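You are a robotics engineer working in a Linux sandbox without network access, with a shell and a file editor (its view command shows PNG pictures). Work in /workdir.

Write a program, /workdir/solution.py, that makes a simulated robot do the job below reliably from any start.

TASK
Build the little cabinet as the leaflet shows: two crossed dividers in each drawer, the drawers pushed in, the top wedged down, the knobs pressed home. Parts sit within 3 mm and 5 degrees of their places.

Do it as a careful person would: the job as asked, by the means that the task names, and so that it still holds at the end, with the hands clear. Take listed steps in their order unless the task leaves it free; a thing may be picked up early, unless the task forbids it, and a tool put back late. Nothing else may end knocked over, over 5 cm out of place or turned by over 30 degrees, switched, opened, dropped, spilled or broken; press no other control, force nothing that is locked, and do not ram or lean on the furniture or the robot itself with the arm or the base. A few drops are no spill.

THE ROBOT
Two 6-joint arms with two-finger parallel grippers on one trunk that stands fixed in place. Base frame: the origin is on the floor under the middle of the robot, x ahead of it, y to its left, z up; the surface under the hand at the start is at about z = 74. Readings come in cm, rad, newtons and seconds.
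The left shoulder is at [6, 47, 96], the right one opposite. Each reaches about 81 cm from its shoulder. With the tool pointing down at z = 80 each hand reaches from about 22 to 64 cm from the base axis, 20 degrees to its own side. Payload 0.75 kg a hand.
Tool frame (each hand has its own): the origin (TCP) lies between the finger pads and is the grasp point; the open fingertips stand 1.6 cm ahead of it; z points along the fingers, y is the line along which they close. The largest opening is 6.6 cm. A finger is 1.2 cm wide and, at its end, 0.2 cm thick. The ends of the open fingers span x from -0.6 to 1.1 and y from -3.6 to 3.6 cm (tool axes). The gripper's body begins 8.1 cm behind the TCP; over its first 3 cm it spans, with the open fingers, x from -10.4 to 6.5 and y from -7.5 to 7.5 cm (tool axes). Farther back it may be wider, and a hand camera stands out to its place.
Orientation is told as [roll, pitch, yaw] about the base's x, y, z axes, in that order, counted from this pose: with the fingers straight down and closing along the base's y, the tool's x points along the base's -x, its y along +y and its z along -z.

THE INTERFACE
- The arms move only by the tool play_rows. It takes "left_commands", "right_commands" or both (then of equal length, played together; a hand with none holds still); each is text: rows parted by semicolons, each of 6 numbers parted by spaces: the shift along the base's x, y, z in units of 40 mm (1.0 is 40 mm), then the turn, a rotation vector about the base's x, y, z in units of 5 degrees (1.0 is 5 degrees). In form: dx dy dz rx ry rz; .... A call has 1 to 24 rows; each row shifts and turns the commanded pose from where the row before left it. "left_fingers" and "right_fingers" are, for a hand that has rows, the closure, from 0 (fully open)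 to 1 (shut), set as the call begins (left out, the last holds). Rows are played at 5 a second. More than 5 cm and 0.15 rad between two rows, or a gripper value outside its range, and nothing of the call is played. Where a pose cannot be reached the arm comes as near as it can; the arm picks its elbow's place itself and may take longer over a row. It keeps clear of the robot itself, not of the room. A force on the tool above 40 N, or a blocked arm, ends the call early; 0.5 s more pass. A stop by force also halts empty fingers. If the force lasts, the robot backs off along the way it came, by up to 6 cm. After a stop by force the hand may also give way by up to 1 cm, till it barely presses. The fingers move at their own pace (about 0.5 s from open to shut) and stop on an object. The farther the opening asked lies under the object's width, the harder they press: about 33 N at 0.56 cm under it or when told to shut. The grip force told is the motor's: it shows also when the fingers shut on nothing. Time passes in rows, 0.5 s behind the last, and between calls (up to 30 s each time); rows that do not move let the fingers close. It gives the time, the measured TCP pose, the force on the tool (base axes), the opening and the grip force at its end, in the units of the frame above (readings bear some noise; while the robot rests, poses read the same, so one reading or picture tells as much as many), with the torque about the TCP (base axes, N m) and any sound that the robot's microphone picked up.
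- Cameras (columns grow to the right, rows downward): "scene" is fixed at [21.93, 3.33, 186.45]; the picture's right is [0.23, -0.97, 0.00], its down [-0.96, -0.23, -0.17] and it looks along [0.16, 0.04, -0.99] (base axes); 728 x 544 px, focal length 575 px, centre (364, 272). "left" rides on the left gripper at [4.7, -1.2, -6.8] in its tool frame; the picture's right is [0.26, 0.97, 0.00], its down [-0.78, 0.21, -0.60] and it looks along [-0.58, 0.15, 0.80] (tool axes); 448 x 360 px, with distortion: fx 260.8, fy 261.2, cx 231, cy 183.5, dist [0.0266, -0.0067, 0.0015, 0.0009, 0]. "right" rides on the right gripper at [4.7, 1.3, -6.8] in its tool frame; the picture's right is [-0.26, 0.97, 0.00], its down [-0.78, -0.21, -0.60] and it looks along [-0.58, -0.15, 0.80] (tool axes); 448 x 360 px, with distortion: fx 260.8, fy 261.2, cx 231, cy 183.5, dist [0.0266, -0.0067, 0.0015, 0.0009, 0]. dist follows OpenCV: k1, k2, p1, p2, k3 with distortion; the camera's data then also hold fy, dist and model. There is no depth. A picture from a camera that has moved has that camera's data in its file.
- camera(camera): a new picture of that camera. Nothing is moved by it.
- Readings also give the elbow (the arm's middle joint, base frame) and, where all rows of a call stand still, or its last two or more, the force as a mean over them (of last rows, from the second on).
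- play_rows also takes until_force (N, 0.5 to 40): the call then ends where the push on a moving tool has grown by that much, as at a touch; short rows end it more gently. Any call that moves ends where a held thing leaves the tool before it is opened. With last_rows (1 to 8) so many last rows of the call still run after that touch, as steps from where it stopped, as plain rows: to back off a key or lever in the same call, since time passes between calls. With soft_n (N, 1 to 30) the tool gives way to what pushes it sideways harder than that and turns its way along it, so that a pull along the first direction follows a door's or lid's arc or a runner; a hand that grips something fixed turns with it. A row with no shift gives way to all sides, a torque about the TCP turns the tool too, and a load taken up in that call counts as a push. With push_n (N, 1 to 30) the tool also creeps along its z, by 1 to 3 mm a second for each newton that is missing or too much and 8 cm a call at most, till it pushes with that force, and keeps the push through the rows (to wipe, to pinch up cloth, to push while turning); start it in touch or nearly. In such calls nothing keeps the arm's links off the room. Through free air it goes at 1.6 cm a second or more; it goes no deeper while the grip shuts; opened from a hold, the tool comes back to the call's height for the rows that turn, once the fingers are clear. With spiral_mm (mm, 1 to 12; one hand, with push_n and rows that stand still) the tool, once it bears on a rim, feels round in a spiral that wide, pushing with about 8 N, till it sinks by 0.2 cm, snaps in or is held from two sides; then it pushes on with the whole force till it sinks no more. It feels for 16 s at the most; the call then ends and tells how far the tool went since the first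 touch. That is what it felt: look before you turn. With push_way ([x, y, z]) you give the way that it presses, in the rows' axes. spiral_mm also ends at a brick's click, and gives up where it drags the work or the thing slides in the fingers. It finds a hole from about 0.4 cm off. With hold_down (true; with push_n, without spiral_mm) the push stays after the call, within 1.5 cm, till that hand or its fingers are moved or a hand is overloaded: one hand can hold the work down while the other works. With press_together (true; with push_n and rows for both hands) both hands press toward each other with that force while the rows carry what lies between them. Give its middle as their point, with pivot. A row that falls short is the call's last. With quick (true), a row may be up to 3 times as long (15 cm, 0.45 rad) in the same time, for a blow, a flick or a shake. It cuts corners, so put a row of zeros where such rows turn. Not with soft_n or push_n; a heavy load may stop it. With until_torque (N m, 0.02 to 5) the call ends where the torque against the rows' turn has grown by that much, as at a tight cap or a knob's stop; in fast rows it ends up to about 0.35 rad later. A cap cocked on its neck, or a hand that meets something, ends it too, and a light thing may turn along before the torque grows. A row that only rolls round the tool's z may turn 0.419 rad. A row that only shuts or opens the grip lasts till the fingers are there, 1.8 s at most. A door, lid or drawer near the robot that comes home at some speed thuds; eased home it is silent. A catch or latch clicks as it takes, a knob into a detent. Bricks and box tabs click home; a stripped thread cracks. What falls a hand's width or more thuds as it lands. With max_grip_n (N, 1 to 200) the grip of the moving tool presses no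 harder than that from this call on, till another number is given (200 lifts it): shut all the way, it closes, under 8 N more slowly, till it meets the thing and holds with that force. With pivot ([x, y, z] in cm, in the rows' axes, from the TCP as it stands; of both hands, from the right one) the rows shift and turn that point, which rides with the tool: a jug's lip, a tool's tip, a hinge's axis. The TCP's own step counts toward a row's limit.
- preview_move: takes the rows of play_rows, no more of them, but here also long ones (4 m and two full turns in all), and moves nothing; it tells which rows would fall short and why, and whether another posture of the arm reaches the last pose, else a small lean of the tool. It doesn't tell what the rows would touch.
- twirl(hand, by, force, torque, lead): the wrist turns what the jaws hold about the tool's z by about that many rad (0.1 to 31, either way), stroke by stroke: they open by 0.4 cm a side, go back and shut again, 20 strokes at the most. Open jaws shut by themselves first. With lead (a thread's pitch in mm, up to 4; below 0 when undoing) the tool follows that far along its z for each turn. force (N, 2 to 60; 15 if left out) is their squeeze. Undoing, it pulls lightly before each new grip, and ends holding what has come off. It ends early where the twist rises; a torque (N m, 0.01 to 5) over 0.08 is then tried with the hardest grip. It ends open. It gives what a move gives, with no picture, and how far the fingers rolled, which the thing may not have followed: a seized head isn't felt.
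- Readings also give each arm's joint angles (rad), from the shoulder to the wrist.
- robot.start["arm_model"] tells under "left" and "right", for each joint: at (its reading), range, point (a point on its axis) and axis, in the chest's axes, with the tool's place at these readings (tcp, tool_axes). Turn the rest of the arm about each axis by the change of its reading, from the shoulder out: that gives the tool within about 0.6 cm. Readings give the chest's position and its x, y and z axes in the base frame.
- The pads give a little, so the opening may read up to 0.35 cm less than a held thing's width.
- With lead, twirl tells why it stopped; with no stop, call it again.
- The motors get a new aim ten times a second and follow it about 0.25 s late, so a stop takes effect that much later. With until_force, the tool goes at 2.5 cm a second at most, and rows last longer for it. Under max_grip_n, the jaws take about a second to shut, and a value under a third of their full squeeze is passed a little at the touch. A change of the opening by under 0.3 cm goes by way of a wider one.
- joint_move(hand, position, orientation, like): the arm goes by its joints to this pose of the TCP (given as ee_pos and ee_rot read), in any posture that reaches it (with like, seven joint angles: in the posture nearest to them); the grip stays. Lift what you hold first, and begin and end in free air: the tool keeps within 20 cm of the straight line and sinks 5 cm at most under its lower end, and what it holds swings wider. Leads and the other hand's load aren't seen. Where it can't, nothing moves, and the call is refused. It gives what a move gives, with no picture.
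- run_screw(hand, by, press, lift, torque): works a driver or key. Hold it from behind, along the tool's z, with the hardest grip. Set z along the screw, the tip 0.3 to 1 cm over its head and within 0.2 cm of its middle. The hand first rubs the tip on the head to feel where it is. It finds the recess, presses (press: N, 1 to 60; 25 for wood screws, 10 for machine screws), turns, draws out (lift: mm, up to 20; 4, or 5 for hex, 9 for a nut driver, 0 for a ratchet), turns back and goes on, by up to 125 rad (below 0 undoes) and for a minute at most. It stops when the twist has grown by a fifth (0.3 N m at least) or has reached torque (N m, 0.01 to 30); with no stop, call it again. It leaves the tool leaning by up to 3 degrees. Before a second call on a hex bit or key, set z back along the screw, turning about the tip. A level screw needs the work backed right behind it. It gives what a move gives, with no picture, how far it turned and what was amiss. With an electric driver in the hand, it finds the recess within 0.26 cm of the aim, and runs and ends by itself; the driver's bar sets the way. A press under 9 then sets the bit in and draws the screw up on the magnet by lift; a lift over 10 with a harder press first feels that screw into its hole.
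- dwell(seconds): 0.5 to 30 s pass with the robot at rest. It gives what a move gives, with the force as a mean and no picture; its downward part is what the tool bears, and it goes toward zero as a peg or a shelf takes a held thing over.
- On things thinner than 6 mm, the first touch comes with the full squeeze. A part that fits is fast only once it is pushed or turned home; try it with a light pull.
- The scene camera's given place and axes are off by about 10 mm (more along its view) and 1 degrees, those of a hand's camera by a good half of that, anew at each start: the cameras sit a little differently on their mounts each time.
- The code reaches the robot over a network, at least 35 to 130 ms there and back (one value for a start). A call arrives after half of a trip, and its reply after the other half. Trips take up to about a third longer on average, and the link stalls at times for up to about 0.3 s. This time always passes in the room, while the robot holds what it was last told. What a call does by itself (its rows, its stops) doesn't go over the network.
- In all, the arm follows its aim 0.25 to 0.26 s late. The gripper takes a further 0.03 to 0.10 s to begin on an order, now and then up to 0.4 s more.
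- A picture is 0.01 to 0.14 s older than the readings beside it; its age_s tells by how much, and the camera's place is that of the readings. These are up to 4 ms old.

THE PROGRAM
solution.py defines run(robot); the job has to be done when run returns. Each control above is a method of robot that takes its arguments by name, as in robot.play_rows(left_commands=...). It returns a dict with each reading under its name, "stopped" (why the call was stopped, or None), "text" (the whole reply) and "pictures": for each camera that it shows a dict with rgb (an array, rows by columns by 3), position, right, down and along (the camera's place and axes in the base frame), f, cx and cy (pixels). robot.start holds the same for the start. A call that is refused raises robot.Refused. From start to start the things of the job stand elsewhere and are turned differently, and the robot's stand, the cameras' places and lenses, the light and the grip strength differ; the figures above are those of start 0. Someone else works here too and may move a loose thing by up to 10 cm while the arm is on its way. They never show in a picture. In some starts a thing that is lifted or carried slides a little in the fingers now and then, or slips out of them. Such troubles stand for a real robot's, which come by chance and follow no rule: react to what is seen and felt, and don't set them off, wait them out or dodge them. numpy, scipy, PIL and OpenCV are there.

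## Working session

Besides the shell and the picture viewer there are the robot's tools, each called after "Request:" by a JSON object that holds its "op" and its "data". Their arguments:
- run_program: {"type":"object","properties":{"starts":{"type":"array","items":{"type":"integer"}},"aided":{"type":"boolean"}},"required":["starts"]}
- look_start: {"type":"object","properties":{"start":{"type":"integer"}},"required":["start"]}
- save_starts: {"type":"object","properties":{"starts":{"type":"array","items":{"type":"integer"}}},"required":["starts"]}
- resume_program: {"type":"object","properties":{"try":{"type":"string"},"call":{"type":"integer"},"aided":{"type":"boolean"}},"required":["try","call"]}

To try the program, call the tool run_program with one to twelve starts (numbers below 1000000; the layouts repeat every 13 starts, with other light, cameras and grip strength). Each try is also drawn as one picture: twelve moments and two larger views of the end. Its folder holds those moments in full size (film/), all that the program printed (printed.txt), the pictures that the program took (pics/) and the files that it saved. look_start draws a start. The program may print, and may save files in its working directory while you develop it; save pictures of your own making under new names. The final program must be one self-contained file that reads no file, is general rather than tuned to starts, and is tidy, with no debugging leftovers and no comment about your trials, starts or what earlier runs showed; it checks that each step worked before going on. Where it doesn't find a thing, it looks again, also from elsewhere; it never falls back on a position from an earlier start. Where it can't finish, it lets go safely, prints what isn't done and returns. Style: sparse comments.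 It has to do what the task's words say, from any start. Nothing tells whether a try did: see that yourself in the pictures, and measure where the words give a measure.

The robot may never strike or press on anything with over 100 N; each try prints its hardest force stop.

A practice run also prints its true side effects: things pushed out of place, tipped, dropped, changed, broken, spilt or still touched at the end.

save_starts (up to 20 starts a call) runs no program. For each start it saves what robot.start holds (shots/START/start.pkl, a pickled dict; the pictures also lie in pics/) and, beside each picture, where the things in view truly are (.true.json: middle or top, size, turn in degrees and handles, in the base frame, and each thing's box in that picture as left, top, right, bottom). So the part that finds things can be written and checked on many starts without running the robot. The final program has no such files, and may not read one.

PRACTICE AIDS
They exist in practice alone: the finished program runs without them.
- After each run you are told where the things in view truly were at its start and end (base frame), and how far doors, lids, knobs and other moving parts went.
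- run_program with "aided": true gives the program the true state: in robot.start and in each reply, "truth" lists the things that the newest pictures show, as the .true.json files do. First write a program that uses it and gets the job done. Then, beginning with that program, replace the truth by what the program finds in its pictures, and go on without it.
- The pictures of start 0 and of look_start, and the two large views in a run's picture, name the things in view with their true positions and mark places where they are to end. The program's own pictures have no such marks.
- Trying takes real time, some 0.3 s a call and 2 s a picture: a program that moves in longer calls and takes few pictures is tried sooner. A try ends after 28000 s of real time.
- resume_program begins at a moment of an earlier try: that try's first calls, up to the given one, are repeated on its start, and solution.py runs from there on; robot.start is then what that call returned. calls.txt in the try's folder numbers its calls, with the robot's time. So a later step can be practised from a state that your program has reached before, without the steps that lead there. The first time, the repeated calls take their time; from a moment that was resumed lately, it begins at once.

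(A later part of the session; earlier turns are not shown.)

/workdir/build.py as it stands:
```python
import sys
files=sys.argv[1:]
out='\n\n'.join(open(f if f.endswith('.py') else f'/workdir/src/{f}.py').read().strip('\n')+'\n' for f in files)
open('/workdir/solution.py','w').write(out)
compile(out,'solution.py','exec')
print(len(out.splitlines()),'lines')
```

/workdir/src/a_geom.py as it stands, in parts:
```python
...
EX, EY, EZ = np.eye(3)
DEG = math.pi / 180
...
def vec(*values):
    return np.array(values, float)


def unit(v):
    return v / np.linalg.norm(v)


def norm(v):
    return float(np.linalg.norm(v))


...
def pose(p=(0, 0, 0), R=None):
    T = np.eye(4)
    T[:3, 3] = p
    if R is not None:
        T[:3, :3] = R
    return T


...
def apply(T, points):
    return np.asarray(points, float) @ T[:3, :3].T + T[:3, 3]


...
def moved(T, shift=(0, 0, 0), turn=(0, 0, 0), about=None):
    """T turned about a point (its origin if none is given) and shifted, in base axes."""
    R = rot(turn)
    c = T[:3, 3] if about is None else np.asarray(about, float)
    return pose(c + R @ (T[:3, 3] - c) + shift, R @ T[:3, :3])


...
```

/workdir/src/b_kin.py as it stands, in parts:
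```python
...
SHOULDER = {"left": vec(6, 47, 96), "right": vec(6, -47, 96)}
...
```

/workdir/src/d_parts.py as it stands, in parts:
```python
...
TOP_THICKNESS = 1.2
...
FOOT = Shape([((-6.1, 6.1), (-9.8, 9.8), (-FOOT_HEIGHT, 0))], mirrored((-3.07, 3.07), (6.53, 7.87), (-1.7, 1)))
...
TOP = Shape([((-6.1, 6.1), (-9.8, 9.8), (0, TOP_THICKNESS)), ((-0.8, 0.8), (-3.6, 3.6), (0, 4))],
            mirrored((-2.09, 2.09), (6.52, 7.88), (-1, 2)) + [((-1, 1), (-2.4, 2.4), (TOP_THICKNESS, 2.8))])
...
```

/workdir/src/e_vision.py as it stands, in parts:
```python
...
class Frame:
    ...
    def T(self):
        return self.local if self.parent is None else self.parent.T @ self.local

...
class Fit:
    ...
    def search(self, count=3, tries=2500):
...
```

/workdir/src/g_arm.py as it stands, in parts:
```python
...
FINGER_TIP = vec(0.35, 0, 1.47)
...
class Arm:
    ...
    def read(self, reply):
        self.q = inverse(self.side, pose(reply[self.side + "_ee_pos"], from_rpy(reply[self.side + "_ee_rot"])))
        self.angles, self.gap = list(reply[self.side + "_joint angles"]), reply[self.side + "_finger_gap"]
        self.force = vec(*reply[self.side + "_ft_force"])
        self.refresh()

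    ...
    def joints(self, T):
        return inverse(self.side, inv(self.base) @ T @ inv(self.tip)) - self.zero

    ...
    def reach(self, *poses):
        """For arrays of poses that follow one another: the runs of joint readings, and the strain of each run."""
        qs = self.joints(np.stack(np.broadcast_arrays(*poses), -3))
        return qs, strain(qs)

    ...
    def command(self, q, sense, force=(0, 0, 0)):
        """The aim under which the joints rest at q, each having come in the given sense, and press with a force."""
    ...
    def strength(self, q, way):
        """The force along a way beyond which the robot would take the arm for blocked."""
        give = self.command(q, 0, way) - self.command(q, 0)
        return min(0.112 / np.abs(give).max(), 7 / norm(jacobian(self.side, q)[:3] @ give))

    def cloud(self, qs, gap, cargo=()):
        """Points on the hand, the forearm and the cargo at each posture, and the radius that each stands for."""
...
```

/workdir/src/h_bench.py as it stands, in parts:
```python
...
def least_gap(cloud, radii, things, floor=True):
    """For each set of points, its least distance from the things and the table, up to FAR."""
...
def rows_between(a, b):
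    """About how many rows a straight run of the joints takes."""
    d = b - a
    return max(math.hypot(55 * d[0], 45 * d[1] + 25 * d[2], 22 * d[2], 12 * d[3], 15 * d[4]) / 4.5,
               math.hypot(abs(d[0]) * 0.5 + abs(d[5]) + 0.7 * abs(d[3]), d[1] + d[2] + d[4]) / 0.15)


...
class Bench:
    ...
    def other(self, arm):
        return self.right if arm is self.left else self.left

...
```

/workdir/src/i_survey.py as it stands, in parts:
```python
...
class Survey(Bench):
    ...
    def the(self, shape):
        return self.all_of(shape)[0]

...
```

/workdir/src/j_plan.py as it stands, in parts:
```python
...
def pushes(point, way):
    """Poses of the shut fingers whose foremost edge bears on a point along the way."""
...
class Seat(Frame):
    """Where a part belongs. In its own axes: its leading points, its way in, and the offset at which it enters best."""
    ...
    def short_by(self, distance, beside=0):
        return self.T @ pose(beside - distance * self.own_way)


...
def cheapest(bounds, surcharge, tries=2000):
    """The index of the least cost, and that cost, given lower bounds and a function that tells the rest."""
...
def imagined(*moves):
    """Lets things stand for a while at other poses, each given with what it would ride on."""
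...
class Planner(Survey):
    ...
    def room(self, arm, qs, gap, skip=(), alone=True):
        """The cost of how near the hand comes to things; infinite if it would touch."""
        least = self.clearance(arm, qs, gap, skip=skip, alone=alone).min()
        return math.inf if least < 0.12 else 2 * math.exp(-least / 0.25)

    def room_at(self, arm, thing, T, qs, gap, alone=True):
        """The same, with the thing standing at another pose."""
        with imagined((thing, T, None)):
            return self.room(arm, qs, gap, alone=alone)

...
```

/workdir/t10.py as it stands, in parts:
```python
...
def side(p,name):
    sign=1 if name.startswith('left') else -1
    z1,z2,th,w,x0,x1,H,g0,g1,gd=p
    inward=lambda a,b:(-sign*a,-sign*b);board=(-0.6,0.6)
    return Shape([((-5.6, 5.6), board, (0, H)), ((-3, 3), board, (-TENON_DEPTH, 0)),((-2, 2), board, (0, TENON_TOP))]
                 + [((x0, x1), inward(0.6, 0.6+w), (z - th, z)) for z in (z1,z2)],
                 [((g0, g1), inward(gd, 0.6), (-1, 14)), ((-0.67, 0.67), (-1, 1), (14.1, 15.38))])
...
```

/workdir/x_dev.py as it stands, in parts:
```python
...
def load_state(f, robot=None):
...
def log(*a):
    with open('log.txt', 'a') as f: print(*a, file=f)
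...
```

```bash
cd /workdir; cat t37.py; cat t36.py; cat mock.py | head -80; cat mall.sh; cat src/a_geom.py | sed -n 1,111p
```

```text
exec(open('/workdir/dev.py').read())
import re,glob
for d in sorted(glob.glob('runs/036_*')+glob.glob('runs/035_*')):
    L=open(d+'/log.txt').read().splitlines();k=None
    for i,l in enumerate(L):
        m=re.search(r' look (\d+)',l)
        if m:k=int(m.group(1))
        if 'BEAR' in l:
            steps=0;end=''
            for l2 in L[i+1:i+14]:
                if 'blocked' in l2: end='BLOCKED';break
                if 'snap' in l2: end='snap';break
                if 'bear F' in l2: steps+=1
                else: break
            j=load_state(f'{d}/k{k:03d}.pkl');arm=j.left if 'left' in l else j.right;o=j.other(arm);way=j.the(FOOT).T[:3,0]*np.sign(j.the(FOOT).T[0,0])
            st=float(l.split()[-1]);f=np.linspace(5,min(24,1.05*st),8)[min(steps,7)]
            qa=arm.q if arm.held else arm.joints(moved(arm.tool.T,1.5*way));qo=o.joints(moved(o.tool.T,-1.5*EZ))
            def gap(a,qa,b,qb):
                with b.imagined(qb): return least_gap(*a.cloud([qa],a.gap),b.body,False)[0]
            ca,co=arm.command(qa,0,f*way),o.command(qo,0,-23*EZ-0.4*f*way)
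            import builtins
            g=dict(globals());FAR=12.0
            print(d[5:],k,arm.side,'F %.0f'%f,'real %.1f  cmd-cmd %.1f  cmdA-realO %.1f realA-cmdO %.1f'%(gap(arm,qa,o,qo),gap(arm,ca,o,co),gap(arm,ca,o,qo),gap(arm,qa,o,co)),end)
            C=globals().setdefault('C',[]);C.append((d[5:]+' '+str(k)+' '+end,arm.side,[[forward(arm.side,arm.command(qa,0,F*way))[0] for F in (0,4,8,12,16,20,24)],[forward(o.side,o.command(qo,0,(-23*EZ-0.4*F*way)*(F>0)))[0] for F in (0,4,8,12,16,20,24)]],f))
pickle.dump(C,open('v/cases.pkl','wb'))
exec(open('/workdir/mock.py').read().split("if __name__")[0])
Mock.verbose=False
n=int(sys.argv[1]);m=Mock(n);m.setup()
for name,f in dev_steps(m):
    if name==sys.argv[2]: break
    f()
for w in [t for t in m.all_of(WEDGE,KNOB) if t.parent is None and (t.shape is WEDGE)==(sys.argv[2][0]=='w')]:
    print(n,w.name,w.place,round(yaw_of(w.T)/DEG))
    kind=KINDS[w.shape];grips=kind.grips+kind.table_grips
    tools=w.T@kind.likes@np.array([g.T for g in grips])[:,None]
    for arm in m.arms:
        qs,s=arm.reach(tools,backed(tools,STAND_OFF),pose(LIFT*EZ)@tools);R=[]
        for g,k in zip(*np.nonzero(np.isfinite(s))):
            c=m.clearance(arm,qs[g,k,:2],grips[g].opening,alone=True).min()
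            R.append((-c,g,k))
        for c,g,k in sorted(R)[:8]:
            worst=min(m.obstacles(),key=lambda t:least_gap(*arm.cloud(qs[g,k,:2],grips[g].opening),[t],False).min())
            print('  ',arm.side,g,k,apply(grips[g].T,FINGER_TIP).round(1),grips[g].T[:3,2].round(2),grips[g].T[:3,0].round(1),'strain %.1f clear %.2f'%(s[g,k],-c),worst.name,qs[g,k,0].round(2))
print(JOINT_LOW,JOINT_HIGH)
exec(open('/workdir/dev.py').read())
KNOBS={0:[(50.6,-24),(36,-42.3),(40,13.2)],1:[(72.3,-22.4),(49,-30),(44,-42)],2:[(45,-23.5),(59.5,-33),(51.2,-41.8)],3:[(66.5,-10.5),(38.9,-38.7),(61,-31.8)],4:[(47.9,-33),(72,-30),(35,-37)],
 5:[(65,-19.7),(55.5,-22.6),(49.7,-24)],6:[(62,-38.2),(38,-40.7),(34,-48)],7:[(68.9,-32.7),(62.5,-41.5),(49,-48)],8:[(31.2,-51.8),(23.7,-3),(36.3,-46.8)],9:[(64.4,-28.6),(42.7,-33),(55,-40)],10:[(32.2,-40.2),(38,-43),(63,-15)],11:[(50,-24),(42,-33),(35,-34)],12:[(60,-24.8),(35,-32.2),(55,-35)]}
WEDGES={9:[(32.7,-47.8,5),(46.4,-49.4,9)]}
class FakeRobot:
    def __init__(s,n): s.start=start(n)
class Mock(Job):
    verbose=True
    def __init__(s,n):
        s.n=n;s.t=0;s.calls=0;s.pics=0;s.worst=9;s.trace=[]
        super().__init__(FakeRobot(n))
    def place_joints(s,arm,T):
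        arm.q=inverse(arm.side,T);arm.refresh();s.t+=2
    def follow(s,arm,qs,gap=None,force=(0,0,0)):
        s.t+=0.2*len(qs)+0.6;s.calls+=1
        if gap is not None:
            arm.gap=gap if gap>0 else s._w
        arm.q=np.array(qs[-1]);arm.refresh()
    def play(s,aims,gap=None): s.t+=1
    def bear(s,arm,thing,way,*a):
        if arm.held: s.slide(arm,moved(arm.tool.T,0.4*way))
        s.trace.append(('F',arm.side[0],arm.strength(arm.q,way)))
        if arm.strength(arm.q,way)>20: s.fast.add(thing)
    def tell(s,what,thing,plan,T):
        if s.verbose: print('    %s %s %s cost %.2f lean %.0f short %.1f'%(what,thing.name,plan.arm.side,plan.cost,math.acos(min(1,-T[2,2]))/DEG,plan.short),'tip',apply(plan.grip.T,FINGER_TIP).round(1),'z',plan.grip.T[:3,2].round(1),'x',plan.grip.T[:3,0].round(1))
        s.trace.append((what+thing.name,plan.arm.side[0],plan.cost))
    def grasp(s,thing,plan):
        s._w=plan.grip.width;s.tell('',thing,plan,thing.T@plan.like@plan.grip.T)
        super().grasp(thing,plan);s._w=0
    def face(s,thing,way,plan,*a):
        super().face(thing,way,plan,*a)
        if plan: s.tell('push',thing,plan,thing.T@plan.grip.T)
        return plan
    def find_in_hand(s,arm): return 0
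    def learn(s,views,near=False): return {t:1.0 for t in s.things}
    def lean(s,arm,seat,beside):
        p=super().lean(arm,seat,beside);return p-0.3*seat.way*(beside[1]>0.8)
    def look(s,*arms):
        s.pics+=len(arms);s.views=[];return {t:1.0 for t in s.things}
    def setup(s):
        for arm in s.arms: s.place_joints(arm,PARKED[arm.side])
        n=s.n;W=[]
        for t in truth(n):
            x,y,z=t['centre'];a=(t['yaw']+90)*DEG;nm=t['name']
            M=None
            if nm=='cabinet foot': M=[part(FOOT)]
            if nm=='cabinet top': M=[part(TOP)]
            if nm=='drawer box': M=[part(DRAWER)]
            if nm=='tusk wedge': W.append((x,y,t['yaw']))
            if nm=='cabinet back':
                M=panel_rack();y+=6.2;a=0;s.add(part(KNOB_BLOCK,flat(x-15,y-16.5,74)),spread(0.1,0.01))
            if M:
                M[0].local=flat(x,y,0,a)@M[0].local
                for m in M: s.add(m,spread(0.1,0.01))
        for x,y,a in WEDGES.get(n,W): s.add(part(WEDGE,flat(x,y,74,(a+180)*DEG)),spread(0.1,0.01))
        for x,y in KNOBS[n]: s.add(part(KNOB,flat(x,y,0)@RESTS[KNOB][0]),spread(0.1,0.01))
        x,y,z=[t for t in truth(n) if t['name']=='long divider'][0]['centre']
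        M=divider_rack();M[0].local=flat(x+11.22,y,74)
        for m in M: s.add(m,spread(0.1,0.01))
        R=s.the(PANEL_RACK).place;edge=R[0]-27.3
        s.table=(FIELD[...,0]>edge)&(FIELD[...,1]>-45)&(FIELD[...,0]<75)
        s.fixtures.append(Frame(np.eye(4),None,Shape(pieces=[[(x+0.25*r,y+R[1]+13.5,74+r) for x,y in((R[0]+19,7),(R[0]+19,50),(90,7),(90,50)) for r in(0,30)]])))
if __name__=='__main__':
  Mock.verbose='-q' not in sys.argv
  for n in [int(a) for a in sys.argv[1:] if a.isdigit()]:
    m=Mock(n);m.setup();t00=time.time()
    for name,f in dev_steps(m):
        t=time.time();t0=m.t
        try: f()
        except Trouble as e: print('  !!',name,e);break
        if m.verbose: print('  ',name,'cpu %.1f sim %.0f'%(time.time()-t,m.t-t0))
    F=m.the(FOOT);print(n,'site',F.place[:2].round(0),round(yaw_of(F.T)/DEG),'sim %.0f cpu %.0f'%(m.t,time.time()-t00),' '.join('%s:%s%.1f'%(a.replace(' ','')[:5],b,c) for a,b,c in m.trace))
#!/bin/bash
cd /workdir; echo "$@" | tr ' ' '\n' | xargs -P 2 -I{} sh -c 'timeout 500 python3 -u mock.py {} > v/mock{}.txt 2>&1'
for n in "$@"; do grep '!!\|Error' v/mock$n.txt; tail -n 1 v/mock$n.txt | sed 's/longd:l0.. short:l0.. //g' | cut -c1-420; done
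import collections
import contextlib
import functools
import itertools
import math

import cv2
import numpy as np
from scipy.sparse.csgraph import dijkstra
from scipy.spatial import ConvexHull

# Lengths are in cm and angles in rad. A pose is a 4 x 4 matrix.

EX, EY, EZ = np.eye(3)
DEG = math.pi / 180
TOOL_DOWN = np.diag([-1.0, 1.0, -1.0])


def vec(*values):
    return np.array(values, float)


def unit(v):
    return v / np.linalg.norm(v)


def norm(v):
    return float(np.linalg.norm(v))


def wrap(angle, period=2 * math.pi):
    return (angle + period / 2) % period - period / 2


def rot(rotvec):
    return cv2.Rodrigues(np.asarray(rotvec, float).reshape(3, 1))[0]


def skew(v):
    return np.cross(np.eye(3), v)


def rotvec(R):
    w = 0.5 * vec(R[2, 1] - R[1, 2], R[0, 2] - R[2, 0], R[1, 0] - R[0, 1])
    sin, cos = norm(w), 0.5 * (np.trace(R) - 1)
    if sin < 1e-7:
        return w if cos > 0 else cv2.Rodrigues(np.ascontiguousarray(R))[0].ravel()
    return w * math.atan2(sin, cos) / sin


def pose(p=(0, 0, 0), R=None):
    T = np.eye(4)
    T[:3, 3] = p
    if R is not None:
        T[:3, :3] = R
    return T


def flat(x, y, z, yaw=0.0):
    return pose((x, y, z), rot(EZ * yaw))


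def inv(T):
    return pose(-T[:3, :3].T @ T[:3, 3], T[:3, :3].T)


def apply(T, points):
    return np.asarray(points, float) @ T[:3, :3].T + T[:3, 3]


def yaw_of(T):
    return math.atan2(T[1, 0], T[0, 0])


def tilt_of(T):
    return math.acos(np.clip(T[2, 2], -1, 1))


def moved(T, shift=(0, 0, 0), turn=(0, 0, 0), about=None):
    """T turned about a point (its origin if none is given) and shifted, in base axes."""
    R = rot(turn)
    c = T[:3, 3] if about is None else np.asarray(about, float)
    return pose(c + R @ (T[:3, 3] - c) + shift, R @ T[:3, :3])


def backed(T, distance):
    return T @ pose(-distance * EZ)


def between(A, B):
    """Shift and turn, in base axes, that lead from A to B."""
    return B[:3, 3] - A[:3, 3], rotvec(B[:3, :3] @ A[:3, :3].T)


def blend(A, B, share):
    shift, turn = between(A, B)
    return moved(A, shift * share, turn * share)


def from_rpy(rpy):
    return rot(EZ * rpy[2]) @ rot(EY * rpy[1]) @ rot(EX * rpy[0]) @ TOOL_DOWN


def to_rpy(R):
    M = R @ TOOL_DOWN
    return [math.atan2(M[2, 1], M[2, 2]), -math.asin(np.clip(M[2, 0], -1, 1)), math.atan2(M[1, 0], M[0, 0])]


def tool_axes(heading, lean=0.0, roll=0.0):
    """Fingers down, then leant so that they point along the heading, then rolled about themselves."""
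    return rot(EZ * heading) @ rot(-EY * lean) @ TOOL_DOWN @ rot(EZ * roll)
```

```bash
cd /workdir; head -c 300 solution.py; timeout 500 python3 t37.py 2>&1 | tail -30; cat dev.py | head -30; cat mk.sh
```

```text
import collections
import contextlib
import functools
import itertools
import math

import cv2
import numpy as np
from scipy.sparse.csgraph import dijkstra
from scipy.spatial import ConvexHull

# Lengths are in cm and angles in rad. A pose is a 4 x 4 matrix.

EX, EY, EZ = np.eye(3)
DEG = math.pi / 1035_start2 511 right F 17 real 3.3  cmd-cmd -0.6  cmdA-realO 1.5 realA-cmdO 0.3 
035_start2 514 left F 24 real 2.9  cmd-cmd -1.1  cmdA-realO 0.3 realA-cmdO -0.5 snap
035_start2 527 right F 17 real 4.7  cmd-cmd 0.7  cmdA-realO 2.2 realA-cmdO 1.8 
035_start2 531 left F 24 real 2.1  cmd-cmd -1.7  cmdA-realO -0.1 realA-cmdO -1.4 snap
035_start2 553 right F 17 real 2.2  cmd-cmd -2.4  cmdA-realO -1.8 realA-cmdO 0.1 
035_start2 556 left F 19 real 1.7  cmd-cmd -2.0  cmdA-realO 0.5 realA-cmdO -1.1 BLOCKED
035_start2 561 left F 19 real 2.2  cmd-cmd -1.2  cmdA-realO -0.7 realA-cmdO -0.6 snap
036_start1 195 right F 18 real 3.5  cmd-cmd -0.4  cmdA-realO 1.5 realA-cmdO 0.4 
036_start1 198 left F 21 real 5.9  cmd-cmd 0.5  cmdA-realO 3.4 realA-cmdO 3.2 snap
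036_start1 213 right F 10 real 1.9  cmd-cmd -1.1  cmdA-realO -0.7 realA-cmdO 0.8 BLOCKED
036_start1 244 right F 17 real 2.1  cmd-cmd -1.6  cmdA-realO -0.9 realA-cmdO 0.1 
036_start1 247 left F 19 real 4.7  cmd-cmd 0.2  cmdA-realO 2.6 realA-cmdO 1.8 snap
036_start1 261 right F 18 real 2.1  cmd-cmd -1.6  cmdA-realO -0.8 realA-cmdO 0.4 
036_start1 265 left F 21 real 2.1  cmd-cmd -1.4  cmdA-realO -0.3 realA-cmdO -0.1 snap
036_start12 280 left F 24 real 2.8  cmd-cmd -1.7  cmdA-realO 0.1 realA-cmdO -1.4 
036_start12 283 left F 24 real 2.7  cmd-cmd -1.7  cmdA-realO 0.6 realA-cmdO -1.1 snap
036_start12 289 left F 16 real 2.5  cmd-cmd -1.1  cmdA-realO 1.0 realA-cmdO -1.4 snap
036_start12 302 right F 14 real 4.3  cmd-cmd 1.5  cmdA-realO 2.0 realA-cmdO 2.1 
036_start12 306 left F 21 real 1.7  cmd-cmd -1.8  cmdA-realO 0.3 realA-cmdO -2.0 snap
036_start12 319 right F 14 real 2.9  cmd-cmd -0.9  cmdA-realO 0.0 realA-cmdO 1.1 
036_start12 323 left F 21 real 1.7  cmd-cmd -1.9  cmdA-realO 0.8 realA-cmdO -1.1 snap
036_start6 227 right F 21 real 2.9  cmd-cmd -1.4  cmdA-realO -0.6 realA-cmdO -0.1 
036_start6 230 left F 22 real 4.9  cmd-cmd -0.6  cmdA-realO 0.1 realA-cmdO 2.4 snap
036_start6 243 right F 21 real 2.9  cmd-cmd -1.8  cmdA-realO -0.7 realA-cmdO -0.8 snap
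036_start6 257 right F 21 real 2.9  cmd-cmd -0.9  cmdA-realO 0.0 realA-cmdO -0.3 snap
036_start8 206 right F 21 real 2.8  cmd-cmd -1.8  cmdA-realO -0.8 realA-cmdO -0.5 snap
036_start8 219 right F 16 real 1.8  cmd-cmd -1.2  cmdA-realO -0.4 realA-cmdO 0.3 BLOCKED
import pickle,json,glob,sys,os,time
import numpy as np
np.set_printoptions(precision=3,suppress=True,linewidth=170)
for _f in sorted(glob.glob('/workdir/src/*.py')):
    exec(compile(open(_f).read(),_f,'exec'))
def loadpic(f):
    f=f.replace('.png','')
    p=json.load(open(f+'.json'));p['rgb']=cv2.imread(f+'.png')[:,:,::-1].copy();return p
def start(s): return pickle.load(open(f'/workdir/shots/{s}/start.pkl','rb'))
def truth(s):
    seen={}
    for c in ['scene','left','right']:
        for t in json.load(open(f'/workdir/shots/{s}/pics/000_{c}.true.json'))['things']: seen[(t['name'],tuple(t['centre']))]=t
    return [seen[k] for k in sorted(seen)]
def draw(v,shown,things=None,sc=1.4,step=4,col=(255,0,0)):
    im=cv2.resize(np.ascontiguousarray(v.rgb[:,:,::-1]),None,fx=sc,fy=sc,interpolation=cv2.INTER_CUBIC)
    o=Outline(v,shown,shown if things is None else things,(),step)
    for p in (o.pixels+0.5)*sc-0.5: cv2.circle(im,(int(p[0]*16),int(p[1]*16)),10,col,-1,cv2.LINE_AA,4)
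    return im[::-1,::-1].copy() if v.size[0]<500 else im
def grid(ims,cols,out='/workdir/v/a.png'):
    ims=list(ims)
    while len(ims)%cols: ims.append(ims[0]*0)
    cv2.imwrite(out,np.vstack([np.hstack(ims[i:i+cols]) for i in range(0,len(ims),cols)]))
def label(im,t):
    cv2.putText(im,str(t),(5,18),0,0.5,(0,255,255),1);return im
def true_world(s):
    W=[];tr=truth(s)
    for t in tr:
        x,y,z=t['centre'];a=(t['yaw']+90)*DEG;n=t['name']
        if n=='cabinet foot': W.append(Frame(flat(x,y,76.2,a),None,FOOT,'foot'))
#!/bin/bash
cd /workdir; python3 build.py $(cd src; ls *.py | sed 's/.py//') "$@"
```

```bash
cd /workdir; cp -r src src_bak_0445; cat > t40.py <<'E'
exec(open('/workdir/dev.py').read())
import re,glob
def plan_push2(self, thing, seat, point, arms, force, extra):
    grips = list(pushes(point, seat.own_way))
    tools = np.array([grip.T for grip in grips])
    qs, strains = map(np.array, zip(*[arm.reach(seat.short_by(0.5) @ tools, thing.T @ pose(-1.5 * seat.own_way) @ tools,
                                                seat.short_by(-0.3) @ tools) for arm in arms]))
    def surcharge(a, g):
        arm, run = arms[a], qs[a, g]
        cost = self.room(arm, run[1:2], 0, alone=False)
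        if cost < math.inf:
            cost += self.room_at(arm, thing, seat.T, run[:1], 0) + self.room(arm, run[2:], 0, [thing], False)+extra(run[2])
        return cost + 0.01 * rows_between(arm.q, run[1]) + 0.3 * max(0, norm(force) - arm.strength(run[2], unit(force)))
    index, cost = cheapest(strains + [grip.cost for grip in grips], surcharge, 500)
    return index and (cost, grips[index[1]], qs[index][2])
for d in sorted(glob.glob('runs/036_*')+glob.glob('runs/035_*')):
    L=open(d+'/log.txt').read().splitlines();k=None
    for i,l in enumerate(L):
        m=re.search(r' look (\d+)',l)
        if m:k=int(m.group(1))
        if 'BEAR' in l:
            j=load_state(f'{d}/k{k:03d}.pkl');arm=j.left if 'left' in l else j.right;o=j.other(arm);way=j.the(FOOT).T[:3,0]
            qa=arm.q if arm.held else arm.joints(moved(arm.tool.T,1.5*way))
            F=min(24,1.05*arm.strength(qa,way));ca=arm.command(qa,0,F*way);top=j.the(TOP);ans=-23*EZ-0.4*F*way
            FAR=6.0
            def gap(a,qa,b,qb):
                with b.imagined(qb): return least_gap(*a.cloud([qa],0),b.body,False)[0]
            s=d[5:]+' %d %s'%(k,arm.side[0])
            for w,ys in((0,(0,)),(1,(0,)),(1,(0,3*np.sign(SHOULDER[o.side][1])))):
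                R=[plan_push2(j,top,Seat(top.local,top.parent),vec(-3.7,y,TOP_THICKNESS),[o],1.15*ans,lambda q:w*max(0,2.5-gap(o,o.command(q,0,ans),arm,ca))+abs(y)/6) for y in ys]
                c,g,q=min([r for r in R if r],key=lambda r:r[0])
                s+=' | c%.1f real %.1f cmd %.1f str %.0f lean %.0f y%.0f'%(c,gap(o,q,arm,qa),gap(o,o.command(q,0,ans),arm,ca),o.strength(q,unit(ans)),math.acos(-g.T[2,2])/DEG,apply(g.T,FINGER_TIP)[1])
            print(s)
E
timeout 550 python3 t40.py
```

```text
035_start2 511 r | c0.4 real 2.5 cmd -1.1 str 32 lean 15 y-0 | c3.5 real 2.8 cmd -0.5 str 37 lean 15 y-0 | c3.5 real 2.8 cmd -0.5 str 37 lean 15 y-0
035_start2 514 l | c2.8 real 2.9 cmd -1.1 str 22 lean 30 y0 | c6.4 real 2.9 cmd -1.1 str 22 lean 30 y0 | c4.9 real 4.1 cmd 0.1 str 25 lean 30 y-3
035_start2 527 r | c0.4 real 4.0 cmd 0.9 str 32 lean 15 y-0 | c0.9 real 4.1 cmd 2.3 str 30 lean 30 y-0 | c0.9 real 5.7 cmd 2.5 str 34 lean 15 y3
035_start2 531 l | c2.9 real 2.4 cmd -2.7 str 22 lean 30 y0 | c7.8 real 2.1 cmd -1.4 str 21 lean 45 y0 | c5.4 real 3.7 cmd -0.0 str 25 lean 30 y-3
035_start2 553 r | c0.5 real 2.4 cmd -2.0 str 37 lean 15 y-0 | c4.3 real 2.5 cmd -1.2 str 38 lean 15 y-0 | c4.3 real 2.5 cmd -1.2 str 38 lean 15 y-0
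035_start2 556 l | c2.8 real 2.1 cmd -2.0 str 22 lean 30 y0 | c6.7 real 1.8 cmd -1.2 str 22 lean 30 y0 | c5.3 real 4.9 cmd 0.8 str 25 lean 45 y-3
035_start2 561 l | c2.9 real 1.9 cmd -2.7 str 22 lean 30 y0 | c8.0 real 1.9 cmd -2.7 str 22 lean 30 y0 | c6.4 real 3.7 cmd -1.0 str 25 lean 30 y-3
036_start1 195 r | c0.4 real 2.5 cmd -1.0 str 30 lean 15 y-0 | c3.8 real 2.7 cmd -0.8 str 30 lean 15 y-0 | c3.8 real 2.7 cmd -0.8 str 30 lean 15 y-0
036_start1 198 l | c1.7 real 5.4 cmd -0.1 str 26 lean 30 y0 | c4.2 real 5.8 cmd 0.3 str 25 lean 30 y0 | c3.7 real 5.5 cmd 0.1 str 28 lean 15 y-3
036_start1 213 r | c0.7 real 2.1 cmd -1.8 str 33 lean 15 y-1 | c4.7 real 2.0 cmd -1.0 str 32 lean 30 y-0 | c4.7 real 2.0 cmd -1.0 str 32 lean 30 y-0
036_start1 244 r | c1.1 real 2.0 cmd -1.6 str 32 lean 30 y-0 | c5.1 real 2.0 cmd -1.4 str 32 lean 30 y-0 | c5.0 real 2.1 cmd -0.9 str 34 lean 30 y3
036_start1 247 l | c1.7 real 5.0 cmd -0.1 str 25 lean 30 y0 | c4.3 real 5.0 cmd -0.1 str 25 lean 30 y0 | c4.0 real 4.9 cmd 0.6 str 27 lean 30 y-3
036_start1 261 r | c0.9 real 2.2 cmd -2.0 str 32 lean 30 y-0 | c4.7 real 2.2 cmd -1.1 str 32 lean 30 y-0 | c4.7 real 2.2 cmd -1.1 str 32 lean 30 y-0
036_start1 265 l | c1.7 real 2.5 cmd -1.6 str 26 lean 30 y0 | c5.7 real 2.5 cmd -1.6 str 26 lean 30 y0 | c4.9 real 4.1 cmd -0.1 str 31 lean 30 y-3
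036_start12 280 l | c5.6 real 2.1 cmd -1.8 str 18 lean 45 y0 | c9.9 real 2.1 cmd -1.4 str 18 lean 45 y0 | c8.7 real 2.2 cmd -1.4 str 19 lean 45 y-3
036_start12 283 l | c5.6 real 2.2 cmd -2.1 str 18 lean 45 y0 | c10.0 real 2.3 cmd -1.4 str 18 lean 45 y0 | c8.6 real 2.9 cmd -1.3 str 19 lean 45 y-3
036_start12 289 l | c4.7 real 3.1 cmd -2.0 str 17 lean 45 y0 | c9.2 real 4.5 cmd -1.1 str 18 lean 45 y0 | c8.0 real 5.1 cmd -0.5 str 19 lean 45 y-3
036_start12 302 r | c0.4 real 4.0 cmd 1.4 str 37 lean 15 y-0 | c0.8 real 4.1 cmd 2.6 str 35 lean 30 y-0 | c0.8 real 4.1 cmd 2.6 str 35 lean 30 y-0
036_start12 306 l | c5.1 real 2.0 cmd -2.3 str 17 lean 45 y0 | c9.6 real 2.4 cmd -1.2 str 18 lean 45 y0 | c8.1 real 4.3 cmd -0.5 str 19 lean 45 y-3
036_start12 319 r | c0.4 real 2.6 cmd -0.8 str 40 lean 15 y-0 | c2.8 real 3.4 cmd 0.6 str 38 lean 30 y-0 | c1.7 real 3.2 cmd 2.5 str 46 lean 30 y3
036_start12 323 l | c5.6 real 1.9 cmd -1.7 str 18 lean 45 y0 | c9.8 real 1.9 cmd -1.7 str 18 lean 45 y0 | c8.0 real 4.2 cmd -0.5 str 19 lean 45 y-3
036_start6 227 r | c0.8 real 2.8 cmd -1.6 str 27 lean 15 y-0 | c4.6 real 3.1 cmd -1.1 str 28 lean 30 y-0 | c4.4 real 2.8 cmd -0.7 str 30 lean 15 y3
036_start6 230 l | c1.0 real 4.8 cmd -0.9 str 28 lean 30 y0 | c4.4 real 4.8 cmd -0.9 str 28 lean 30 y0 | c3.2 real 5.2 cmd 0.7 str 29 lean 30 y-3
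036_start6 243 r | c0.8 real 2.6 cmd -2.0 str 27 lean 15 y-0 | c4.5 real 2.6 cmd -0.9 str 27 lean 30 y-0 | c4.4 real 3.0 cmd -0.2 str 29 lean 30 y3
036_start6 257 r | c1.1 real 2.4 cmd -1.0 str 27 lean 30 y-0 | c4.6 real 2.4 cmd -1.0 str 27 lean 30 y-0 | c3.9 real 3.5 cmd 0.2 str 29 lean 30 y3
036_start8 206 r | c0.6 real 2.4 cmd -2.3 str 29 lean 15 y-0 | c5.3 real 2.4 cmd -2.3 str 29 lean 15 y-0 | c5.0 real 2.6 cmd -1.3 str 30 lean 30 y3
036_start8 219 r | c0.7 real 2.1 cmd -1.8 str 30 lean 15 y-0 | c4.8 real 2.3 cmd -1.3 str 31 lean 30 y-0 | c4.2 real 2.1 cmd 0.1 str 30 lean 30 y3
```

```bash
cd /workdir; cat x5.py; ls runs | tail -12; for d in runs/03[89]* runs/04*; do echo $d; head -c 3500 $d/printed.txt; done
```

```text
def run(robot):
    j = Dev(robot)
    for arm in j.arms: j.place_joints(arm, PARKED[arm.side])
    for tag, side, (A, O), f in pickle.load(open('/workdir/v/cases.pkl', 'rb')):
        rows = {}
        for s, Ts in ((side, A), ('left' if side == 'right' else 'right', O)):
            at = PARKED[s]; R = []
            for T in [moved(Ts[0], vec(0, 12 * (1 if s == 'left' else -1), 6))] + Ts:
                sh, tu = between(at, T); at = T; R.append(' '.join('%.4f' % v for v in (*(sh / 4), *(tu / DEG / 5))))
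            rows[s + '_commands'] = ';'.join(R)
        try: r = robot.preview_move(**rows); log(tag, side, 'F%.0f' % f, '::', r['text'].replace('\n', ' | ')[:420] if isinstance(r, dict) else r)
        except robot.Refused as e: log(tag, 'refused', e)
034_start2
035_start2
036_start0
036_start1
036_start12
036_start5
036_start6
036_start8
037_start21
037_start34
037_start8
038_start8
runs/038_start8
runs/04*head: cannot open 'runs/04*/printed.txt' for reading: No such file or directory
```

```bash
cd /workdir; ls runs/038_start8; cut -c1-420 runs/038_start8/log.txt | head -30
```

```text
calls.txt
film
film.png
log.txt
pics
printed.txt
solution.py
035_start2 511  right F17 :: every row is in reach
035_start2 514 snap left F24 :: every row is in reach
035_start2 527  right F17 :: right hand would fall short: row 1, 2, 3, 4, 5, 6, 7, 8 (row 1: the arm can't take that pose from this posture; short by 14.9 cm and 0.384 rad; another posture of the arm reaches the last pose)
035_start2 531 snap left F24 :: every row is in reach
035_start2 553  right F17 :: right hand would fall short: row 1, 2, 3, 4, 5, 6, 7, 8 (row 1: joint 6 at its end (1 is at the shoulder); short by 17.9 cm and 1.1 rad; another posture of the arm reaches the last pose)
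035_start2 556 BLOCKED left F19 :: left hand would fall short: row 1, 2, 3, 4, 5, 6, 7, 8 (row 1: joint 6 at its end (1 is at the shoulder); short by 10.6 cm and 0.646 rad; another posture of the arm reaches the last pose)
035_start2 561 snap left F19 :: every row is in reach
036_start1 195  right F18 :: left hand would fall short: row 8 (row 8: the arm would meet the other arm; short by 0.5 cm and 0.017 rad; another posture of the arm reaches the last pose) | right hand would fall short: row 7, 8 (row 7: the arm would meet the other arm; short by 0.8 cm and 0.017 rad; another posture of the arm reaches the last pose)
036_start1 198 snap left F21 :: left hand would fall short: row 1, 2, 3, 4, 5, 6, 7, 8 (row 1: joint 6 at its end (1 is at the shoulder); short by 12.5 cm and 0.454 rad; another posture of the arm reaches the last pose)
036_start1 213 BLOCKED right F10 :: left hand would fall short: row 5 (row 5: the arm would meet the other arm; short by 0.5 cm and 0.017 rad; another posture of the arm reaches the last pose) | right hand would fall short: row 5 (row 5: the arm would meet the other arm; short by 1.1 cm and 0.017 rad; another posture of the arm reaches the last pose)
036_start1 244  right F17 :: every row is in reach
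036_start1 247 snap left F19 :: left hand would fall short: row 1, 2, 3, 4, 5, 6, 7, 8 (row 1: joint 6 at its end (1 is at the shoulder); short by 9.9 cm and 0.367 rad; another posture of the arm reaches the last pose)
036_start1 261  right F18 :: left hand would fall short: row 7 (row 7: the arm would meet the other arm; short by 0.4 cm and 0.017 rad; another posture of the arm reaches the last pose) | right hand would fall short: row 7 (row 7: the arm would meet the other arm; short by 1.3 cm and 0.017 rad; another posture of the arm reaches the last pose)
036_start1 265 snap left F21 :: every row is in reach
036_start12 280  left F24 :: right hand would fall short: row 1, 2, 3, 4, 5, 6, 7, 8 (row 1: joint 6 at its end (1 is at the shoulder); short by 6.3 cm and 0.349 rad; another posture of the arm reaches the last pose)
036_start12 283 snap left F24 :: right hand would fall short: row 1, 2, 3, 4, 5, 6, 7, 8 (row 1: joint 6 at its end (1 is at the shoulder); short by 6.3 cm and 0.349 rad; another posture of the arm reaches the last pose)
036_start12 289 snap left F16 :: every row is in reach
036_start12 302  right F14 :: right hand would fall short: row 1, 2, 3, 4, 5, 6, 7, 8 (row 1: the arm can't take that pose from this posture; short by 16.2 cm and 0.384 rad; another posture of the arm reaches the last pose)
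036_start12 306 snap left F21 :: left hand would fall short: row 1, 2, 3, 4, 5, 6, 7, 8 (row 1: joint 6 at its end (1 is at the shoulder); short by 7.3 cm and 0.401 rad; another posture of the arm reaches the last pose)
036_start12 319  right F14 :: every row is in reach
036_start12 323 snap left F21 :: left hand would fall short: row 1, 2, 3, 4, 5, 6, 7, 8 (row 1: joint 6 at its end (1 is at the shoulder); short by 7.8 cm and 0.593 rad; another posture of the arm reaches the last pose)
036_start6 227  right F21 :: every row is in reach
036_start6 230 snap left F22 :: every row is in reach
036_start6 243 snap right F21 :: every row is in reach
036_start6 257 snap right F21 :: every row is in reach
036_start8 206 snap right F21 :: every row is in reach
036_start8 219 BLOCKED right F16 :: right hand would fall short: row 1, 2, 3, 4, 5, 6, 7, 8 (row 1: joint 6 at its end (1 is at the shoulder); short by 12.6 cm and 0.768 rad; another posture of the arm reaches the last pose)
```

```bash
cd /workdir; awk '/===== wedge1/,/===== knob0/' runs/036_start12/log.txt | grep -v ' look ' | cut -c1-150 | head -90
```

```text
  860 c591  ===== wedge1
  866 c594  GRASP wedge right cost 2.55 lean 27 short 0.0 tip [-1.5   0.    0.47] z [ 0.45  0.   -0.89] x [-0.89  0.   -0.45]
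  880 c601    closed gap 1.09 grip 32.8 off mm [ 1.63 -0.    0.49]
  881 c603     in hand mm [ 0.93 -0.07  0.44] deg [ 0.04 -0.44 -0.08] gap 1.09 wedge 
  891 c606     in hand mm [ 0.87 -0.09  0.62] deg [ 0.08 -0.53 -0.18] gap 1.08 wedge 
  898 c612  GRASP wedge left cost 1.72 lean 18 short 0.0 tip [-1.5  0.   0.4] z [ 0.31  0.   -0.95] x [ 0.95 -0.    0.31]
  917 c619    closed gap 1.08 grip 33.0 off mm [-1.99 -0.    0.37]
  919 c621     in hand mm [-1.52  0.47  1.36] deg [-0.17 -1.13  0.16] gap 1.08 wedge 
  936 c625     in hand mm [-1.27  0.49  0.95] deg [ 0.39 -1.01  0.24] gap 1.08 wedge 
  948 c635     lag 2.12/2.6 beside [ 0.  -0.7  0.4] deg [-0.1  0.5  0. ] F [-3.8  1.9  0.7] 
  950 c638     lag 1.44/2.6 beside [0. 0. 1.] deg [-0.1 -0.5  0.2] F [-3.4  2.   2.1] 
  952 c639     lag -0.02/2.6 beside [ 0.  -0.2  0.8] deg [ 0.  -0.1  0.2] F [-4.5  2.3  0.3] 
  956 c643  ===== wedge-1
  963 c647  GRASP wedge right cost 2.16 lean 18 short 0.0 tip [-1.5  0.   0.4] z [ 0.31  0.   -0.95] x [ 0.95 -0.    0.31]
  980 c652    closed gap 1.07 grip 33.0 off mm [-0.03  0.    1.07]
  982 c654     in hand mm [-0.52 -0.15  0.71] deg [0.23 0.07 0.49] gap 1.07 wedge 
  994 c658     in hand mm [-0.53 -0.22  0.77] deg [0.42 0.02 0.46] gap 1.07 wedge 
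 1007 c668     lag 2.52/2.6 beside [ 0.  -2.8  0.8] deg [-0.1  1.2 -0.3] F [-6.3 -8.2  0.6] 
 1013 c675     lag 2.49/2.6 beside [ 0.  -2.8  1.1] deg [ 0.2  1.1 -0.2] F [-6.6 -9.5 -0.4] 
 1018 c682     lag 2.50/2.6 beside [ 0.  -2.7  1.3] deg [ 0.2  0.7 -0.6] F [-6.  -9.9  0.6] 
 1024 c689     lag 2.49/2.6 beside [ 0.  -3.   1.3] deg [ 0.2 -0.1 -0.7] F [-5.9 -7.8  0.3] 
 1030 c696     lag 2.47/2.6 beside [ 0.  -2.4  1.9] deg [ 0.2 -0.4 -0.7] F [ -6.3 -10.2   1.4] 
 1036 c703     lag 2.46/2.6 beside [ 0.  -2.5  0.8] deg [ 0.4  0.7 -1.3] F [-5.6 -9.   0.8] 
 1040 c708     lag 2.45/2.6 beside [ 0.  -4.   1.4] deg [ 0.5  0.4 -1. ] F [-6.2 -9.7 -0.7] 
 1046 c715     lag 2.45/2.6 beside [ 0.  -3.2  0.9] deg [-0.2  1.2 -0.8] F [-6.4 -9.6  1.4] 
 1048 c716     lag 3.02/2.6 beside [ 0.  -2.4  0.6] deg [-0.1  1.4 -0.7] F [5.  5.6 0.7] 
 1048 c717  RECOVER False the wedge does not enter [6.58, 1.07]
 1059 c722     in hand mm [ 0.47 -0.01 -0.35] deg [ 1.54 -0.02  0.73] gap 1.07 wedge 
 1073 c733     lag 2.41/2.6 beside [ 0.  -1.6  1.1] deg [ 0.1  0.5 -0.1] F [-4.  -5.6 -1.6] 
 1078 c740     lag 2.40/2.6 beside [ 0.  -1.9  1.5] deg [-0.  -0.2 -0.3] F [-6.2 -7.9  1.1] 
 1082 c745     lag 2.40/2.6 beside [ 0.  -1.5  1.7] deg [ 0.2  0.1 -0.8] F [-5.2 -9.5  1.3] 
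 1086 c750     lag 2.41/2.6 beside [ 0.  -1.9  2.3] deg [ 0.3 -0.5 -0.5] F [ -6.3 -10.6   2.1] 
 1092 c757     lag 2.41/2.6 beside [ 0.  -2.6  2.6] deg [ 0.3  0.2 -0.9] F [-6.5 -9.5  2. ] 
 1098 c764     lag 2.41/2.6 beside [ 0.  -2.   2.6] deg [ 0.3 -0.2 -0.6] F [ -6.  -10.9   1.8] 
 1103 c771     lag 2.42/2.6 beside [ 0.  -1.7  2.7] deg [ 0.1  0.2 -0.6] F [ -5.9 -10.    1.6] 
 1109 c778     lag 2.43/2.6 beside [ 0.  -1.1  2.6] deg [ 0.3  0.  -0.1] F [ -7.3 -10.7   2.5] 
 1111 c779     lag 3.06/2.6 beside [0.  0.9 2.3] deg [0.5 0.2 0.1] F [4.7 7.2 0.5] 
 1112 c780  RECOVER True the wedge does not enter [6.58, 1.07]
 1124 c784     in hand mm [ 0.76  0.04 -0.71] deg [2.24 1.98 1.1 ] gap 1.07 wedge 
 1152 c797  GRASP wedge right cost 2.33 lean 18 short 0.0 tip [-1.5  0.   0.4] z [ 0.31  0.   -0.95] x [ 0.95 -0.    0.31]
 1167 c805    closed gap 1.08 grip 32.9 off mm [ 1.3   0.   -0.12]
 1169 c807     in hand mm [ 0.26 -0.17  0.15] deg [ 0.42  0.2  -0.  ] gap 1.08 wedge 
 1181 c811     in hand mm [ 1.16 -0.19  0.48] deg [0.52 0.06 0.25] gap 1.08 wedge 
 1195 c821     lag 2.33/2.6 beside [ 0.  -1.8  0.7] deg [ 0.1  0.9 -0.9] F [ -6.  -10.5   1.9] 
 1201 c828     lag 2.32/2.6 beside [ 0.  -1.8  0.9] deg [ 0.2  0.3 -0.6] F [ -6.6 -10.8   1.4] 
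 1206 c835     lag 2.32/2.6 beside [ 0.  -1.8  0.8] deg [ 0.1  0.7 -0.5] F [-5.9 -9.6  0.9] 
 1212 c842     lag 2.43/2.6 beside [ 0.  -2.5  1. ] deg [ 0.   0.6 -0.2] F [ -7.  -10.5   1.2] 
 1217 c849     lag 2.41/2.6 beside [ 0.  -2.3  1. ] deg [ 0.2  0.6 -0.7] F [ -6.7 -10.2   0.9] 
 1223 c856     lag 2.41/2.6 beside [ 0.  -1.4  1.1] deg [ 0.2  0.6 -0.7] F [ -6.6 -10.5   0.7] 
 1227 c861     lag 2.42/2.6 beside [ 0.  -2.9  1. ] deg [ 0.3  0.5 -0. ] F [-7.2 -9.8  0.7] 
 1231 c866     lag 2.42/2.6 beside [ 0.  -1.8  1.1] deg [ 0.2  0.4 -0.6] F [ -6.9 -10.6   1.5] 
 1233 c867     lag 3.10/2.6 beside [ 0. -2.  1.] deg [ 0.3  0.6 -0.6] F [6. 6. 0.] 
 1234 c868  RECOVER False the wedge does not enter [6.58, 1.08]
 1244 c873     in hand mm [ 1.56  0.09 -0.92] deg [0.97 0.36 0.43] gap 1.08 wedge 
 1258 c884     lag 4.53/2.6 beside [ 0.  -4.6 -1.9] deg [-0.1  1.  -2.3] F [ -4.9 -11.2  -0.6] 
 1263 c885  RECOVER True the foot has been moved [6.58, 1.08]
 1275 c889     in hand mm [ 1.54  0.   -0.46] deg [ 0.45 -0.74  0.08] gap 1.08 wedge 
 1305 c905  GRASP wedge right cost 3.21 lean 36 short 0.0 tip [-1.5   0.    0.54] z [ 0.59  0.   -0.81] x [-0.81  0.   -0.59]
 1326 c914    closed gap 1.09 grip 33.0 off mm [ 0.04 -0.    0.28]
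 1328 c916     in hand mm [ 0.96 -0.06  0.78] deg [-0.01 -0.03 -0.05] gap 1.09 wedge 
 1341 c920     in hand mm [ 1.03 -0.09  0.86] deg [ 0.02  0.09 -0.02] gap 1.09 wedge 
 1358 c931     lag 2.20/2.6 beside [ 0.  -1.9 -1.5] deg [-0.   1.  -2.2] F [-4.9 -5.2  1. ] 
 1359 c934     lag 1.31/2.6 beside [ 0.  -1.4  0.1] deg [-0.2 -0.5 -0.1] F [-4.6 -5.  -0.8] 
 1361 c937     lag 0.35/2.6 beside [ 0.  -2.3 -0.7] deg [-0.   0.6 -0.8] F [-7.  -9.8  0.5] 
 1362 c940     lag -0.03/2.6 beside [ 0.  -1.9 -0.6] deg [ 0.1  0.5 -0.4] F [-6.3 -9.5 -0.5] 
 1367 c944  ===== knob0
```

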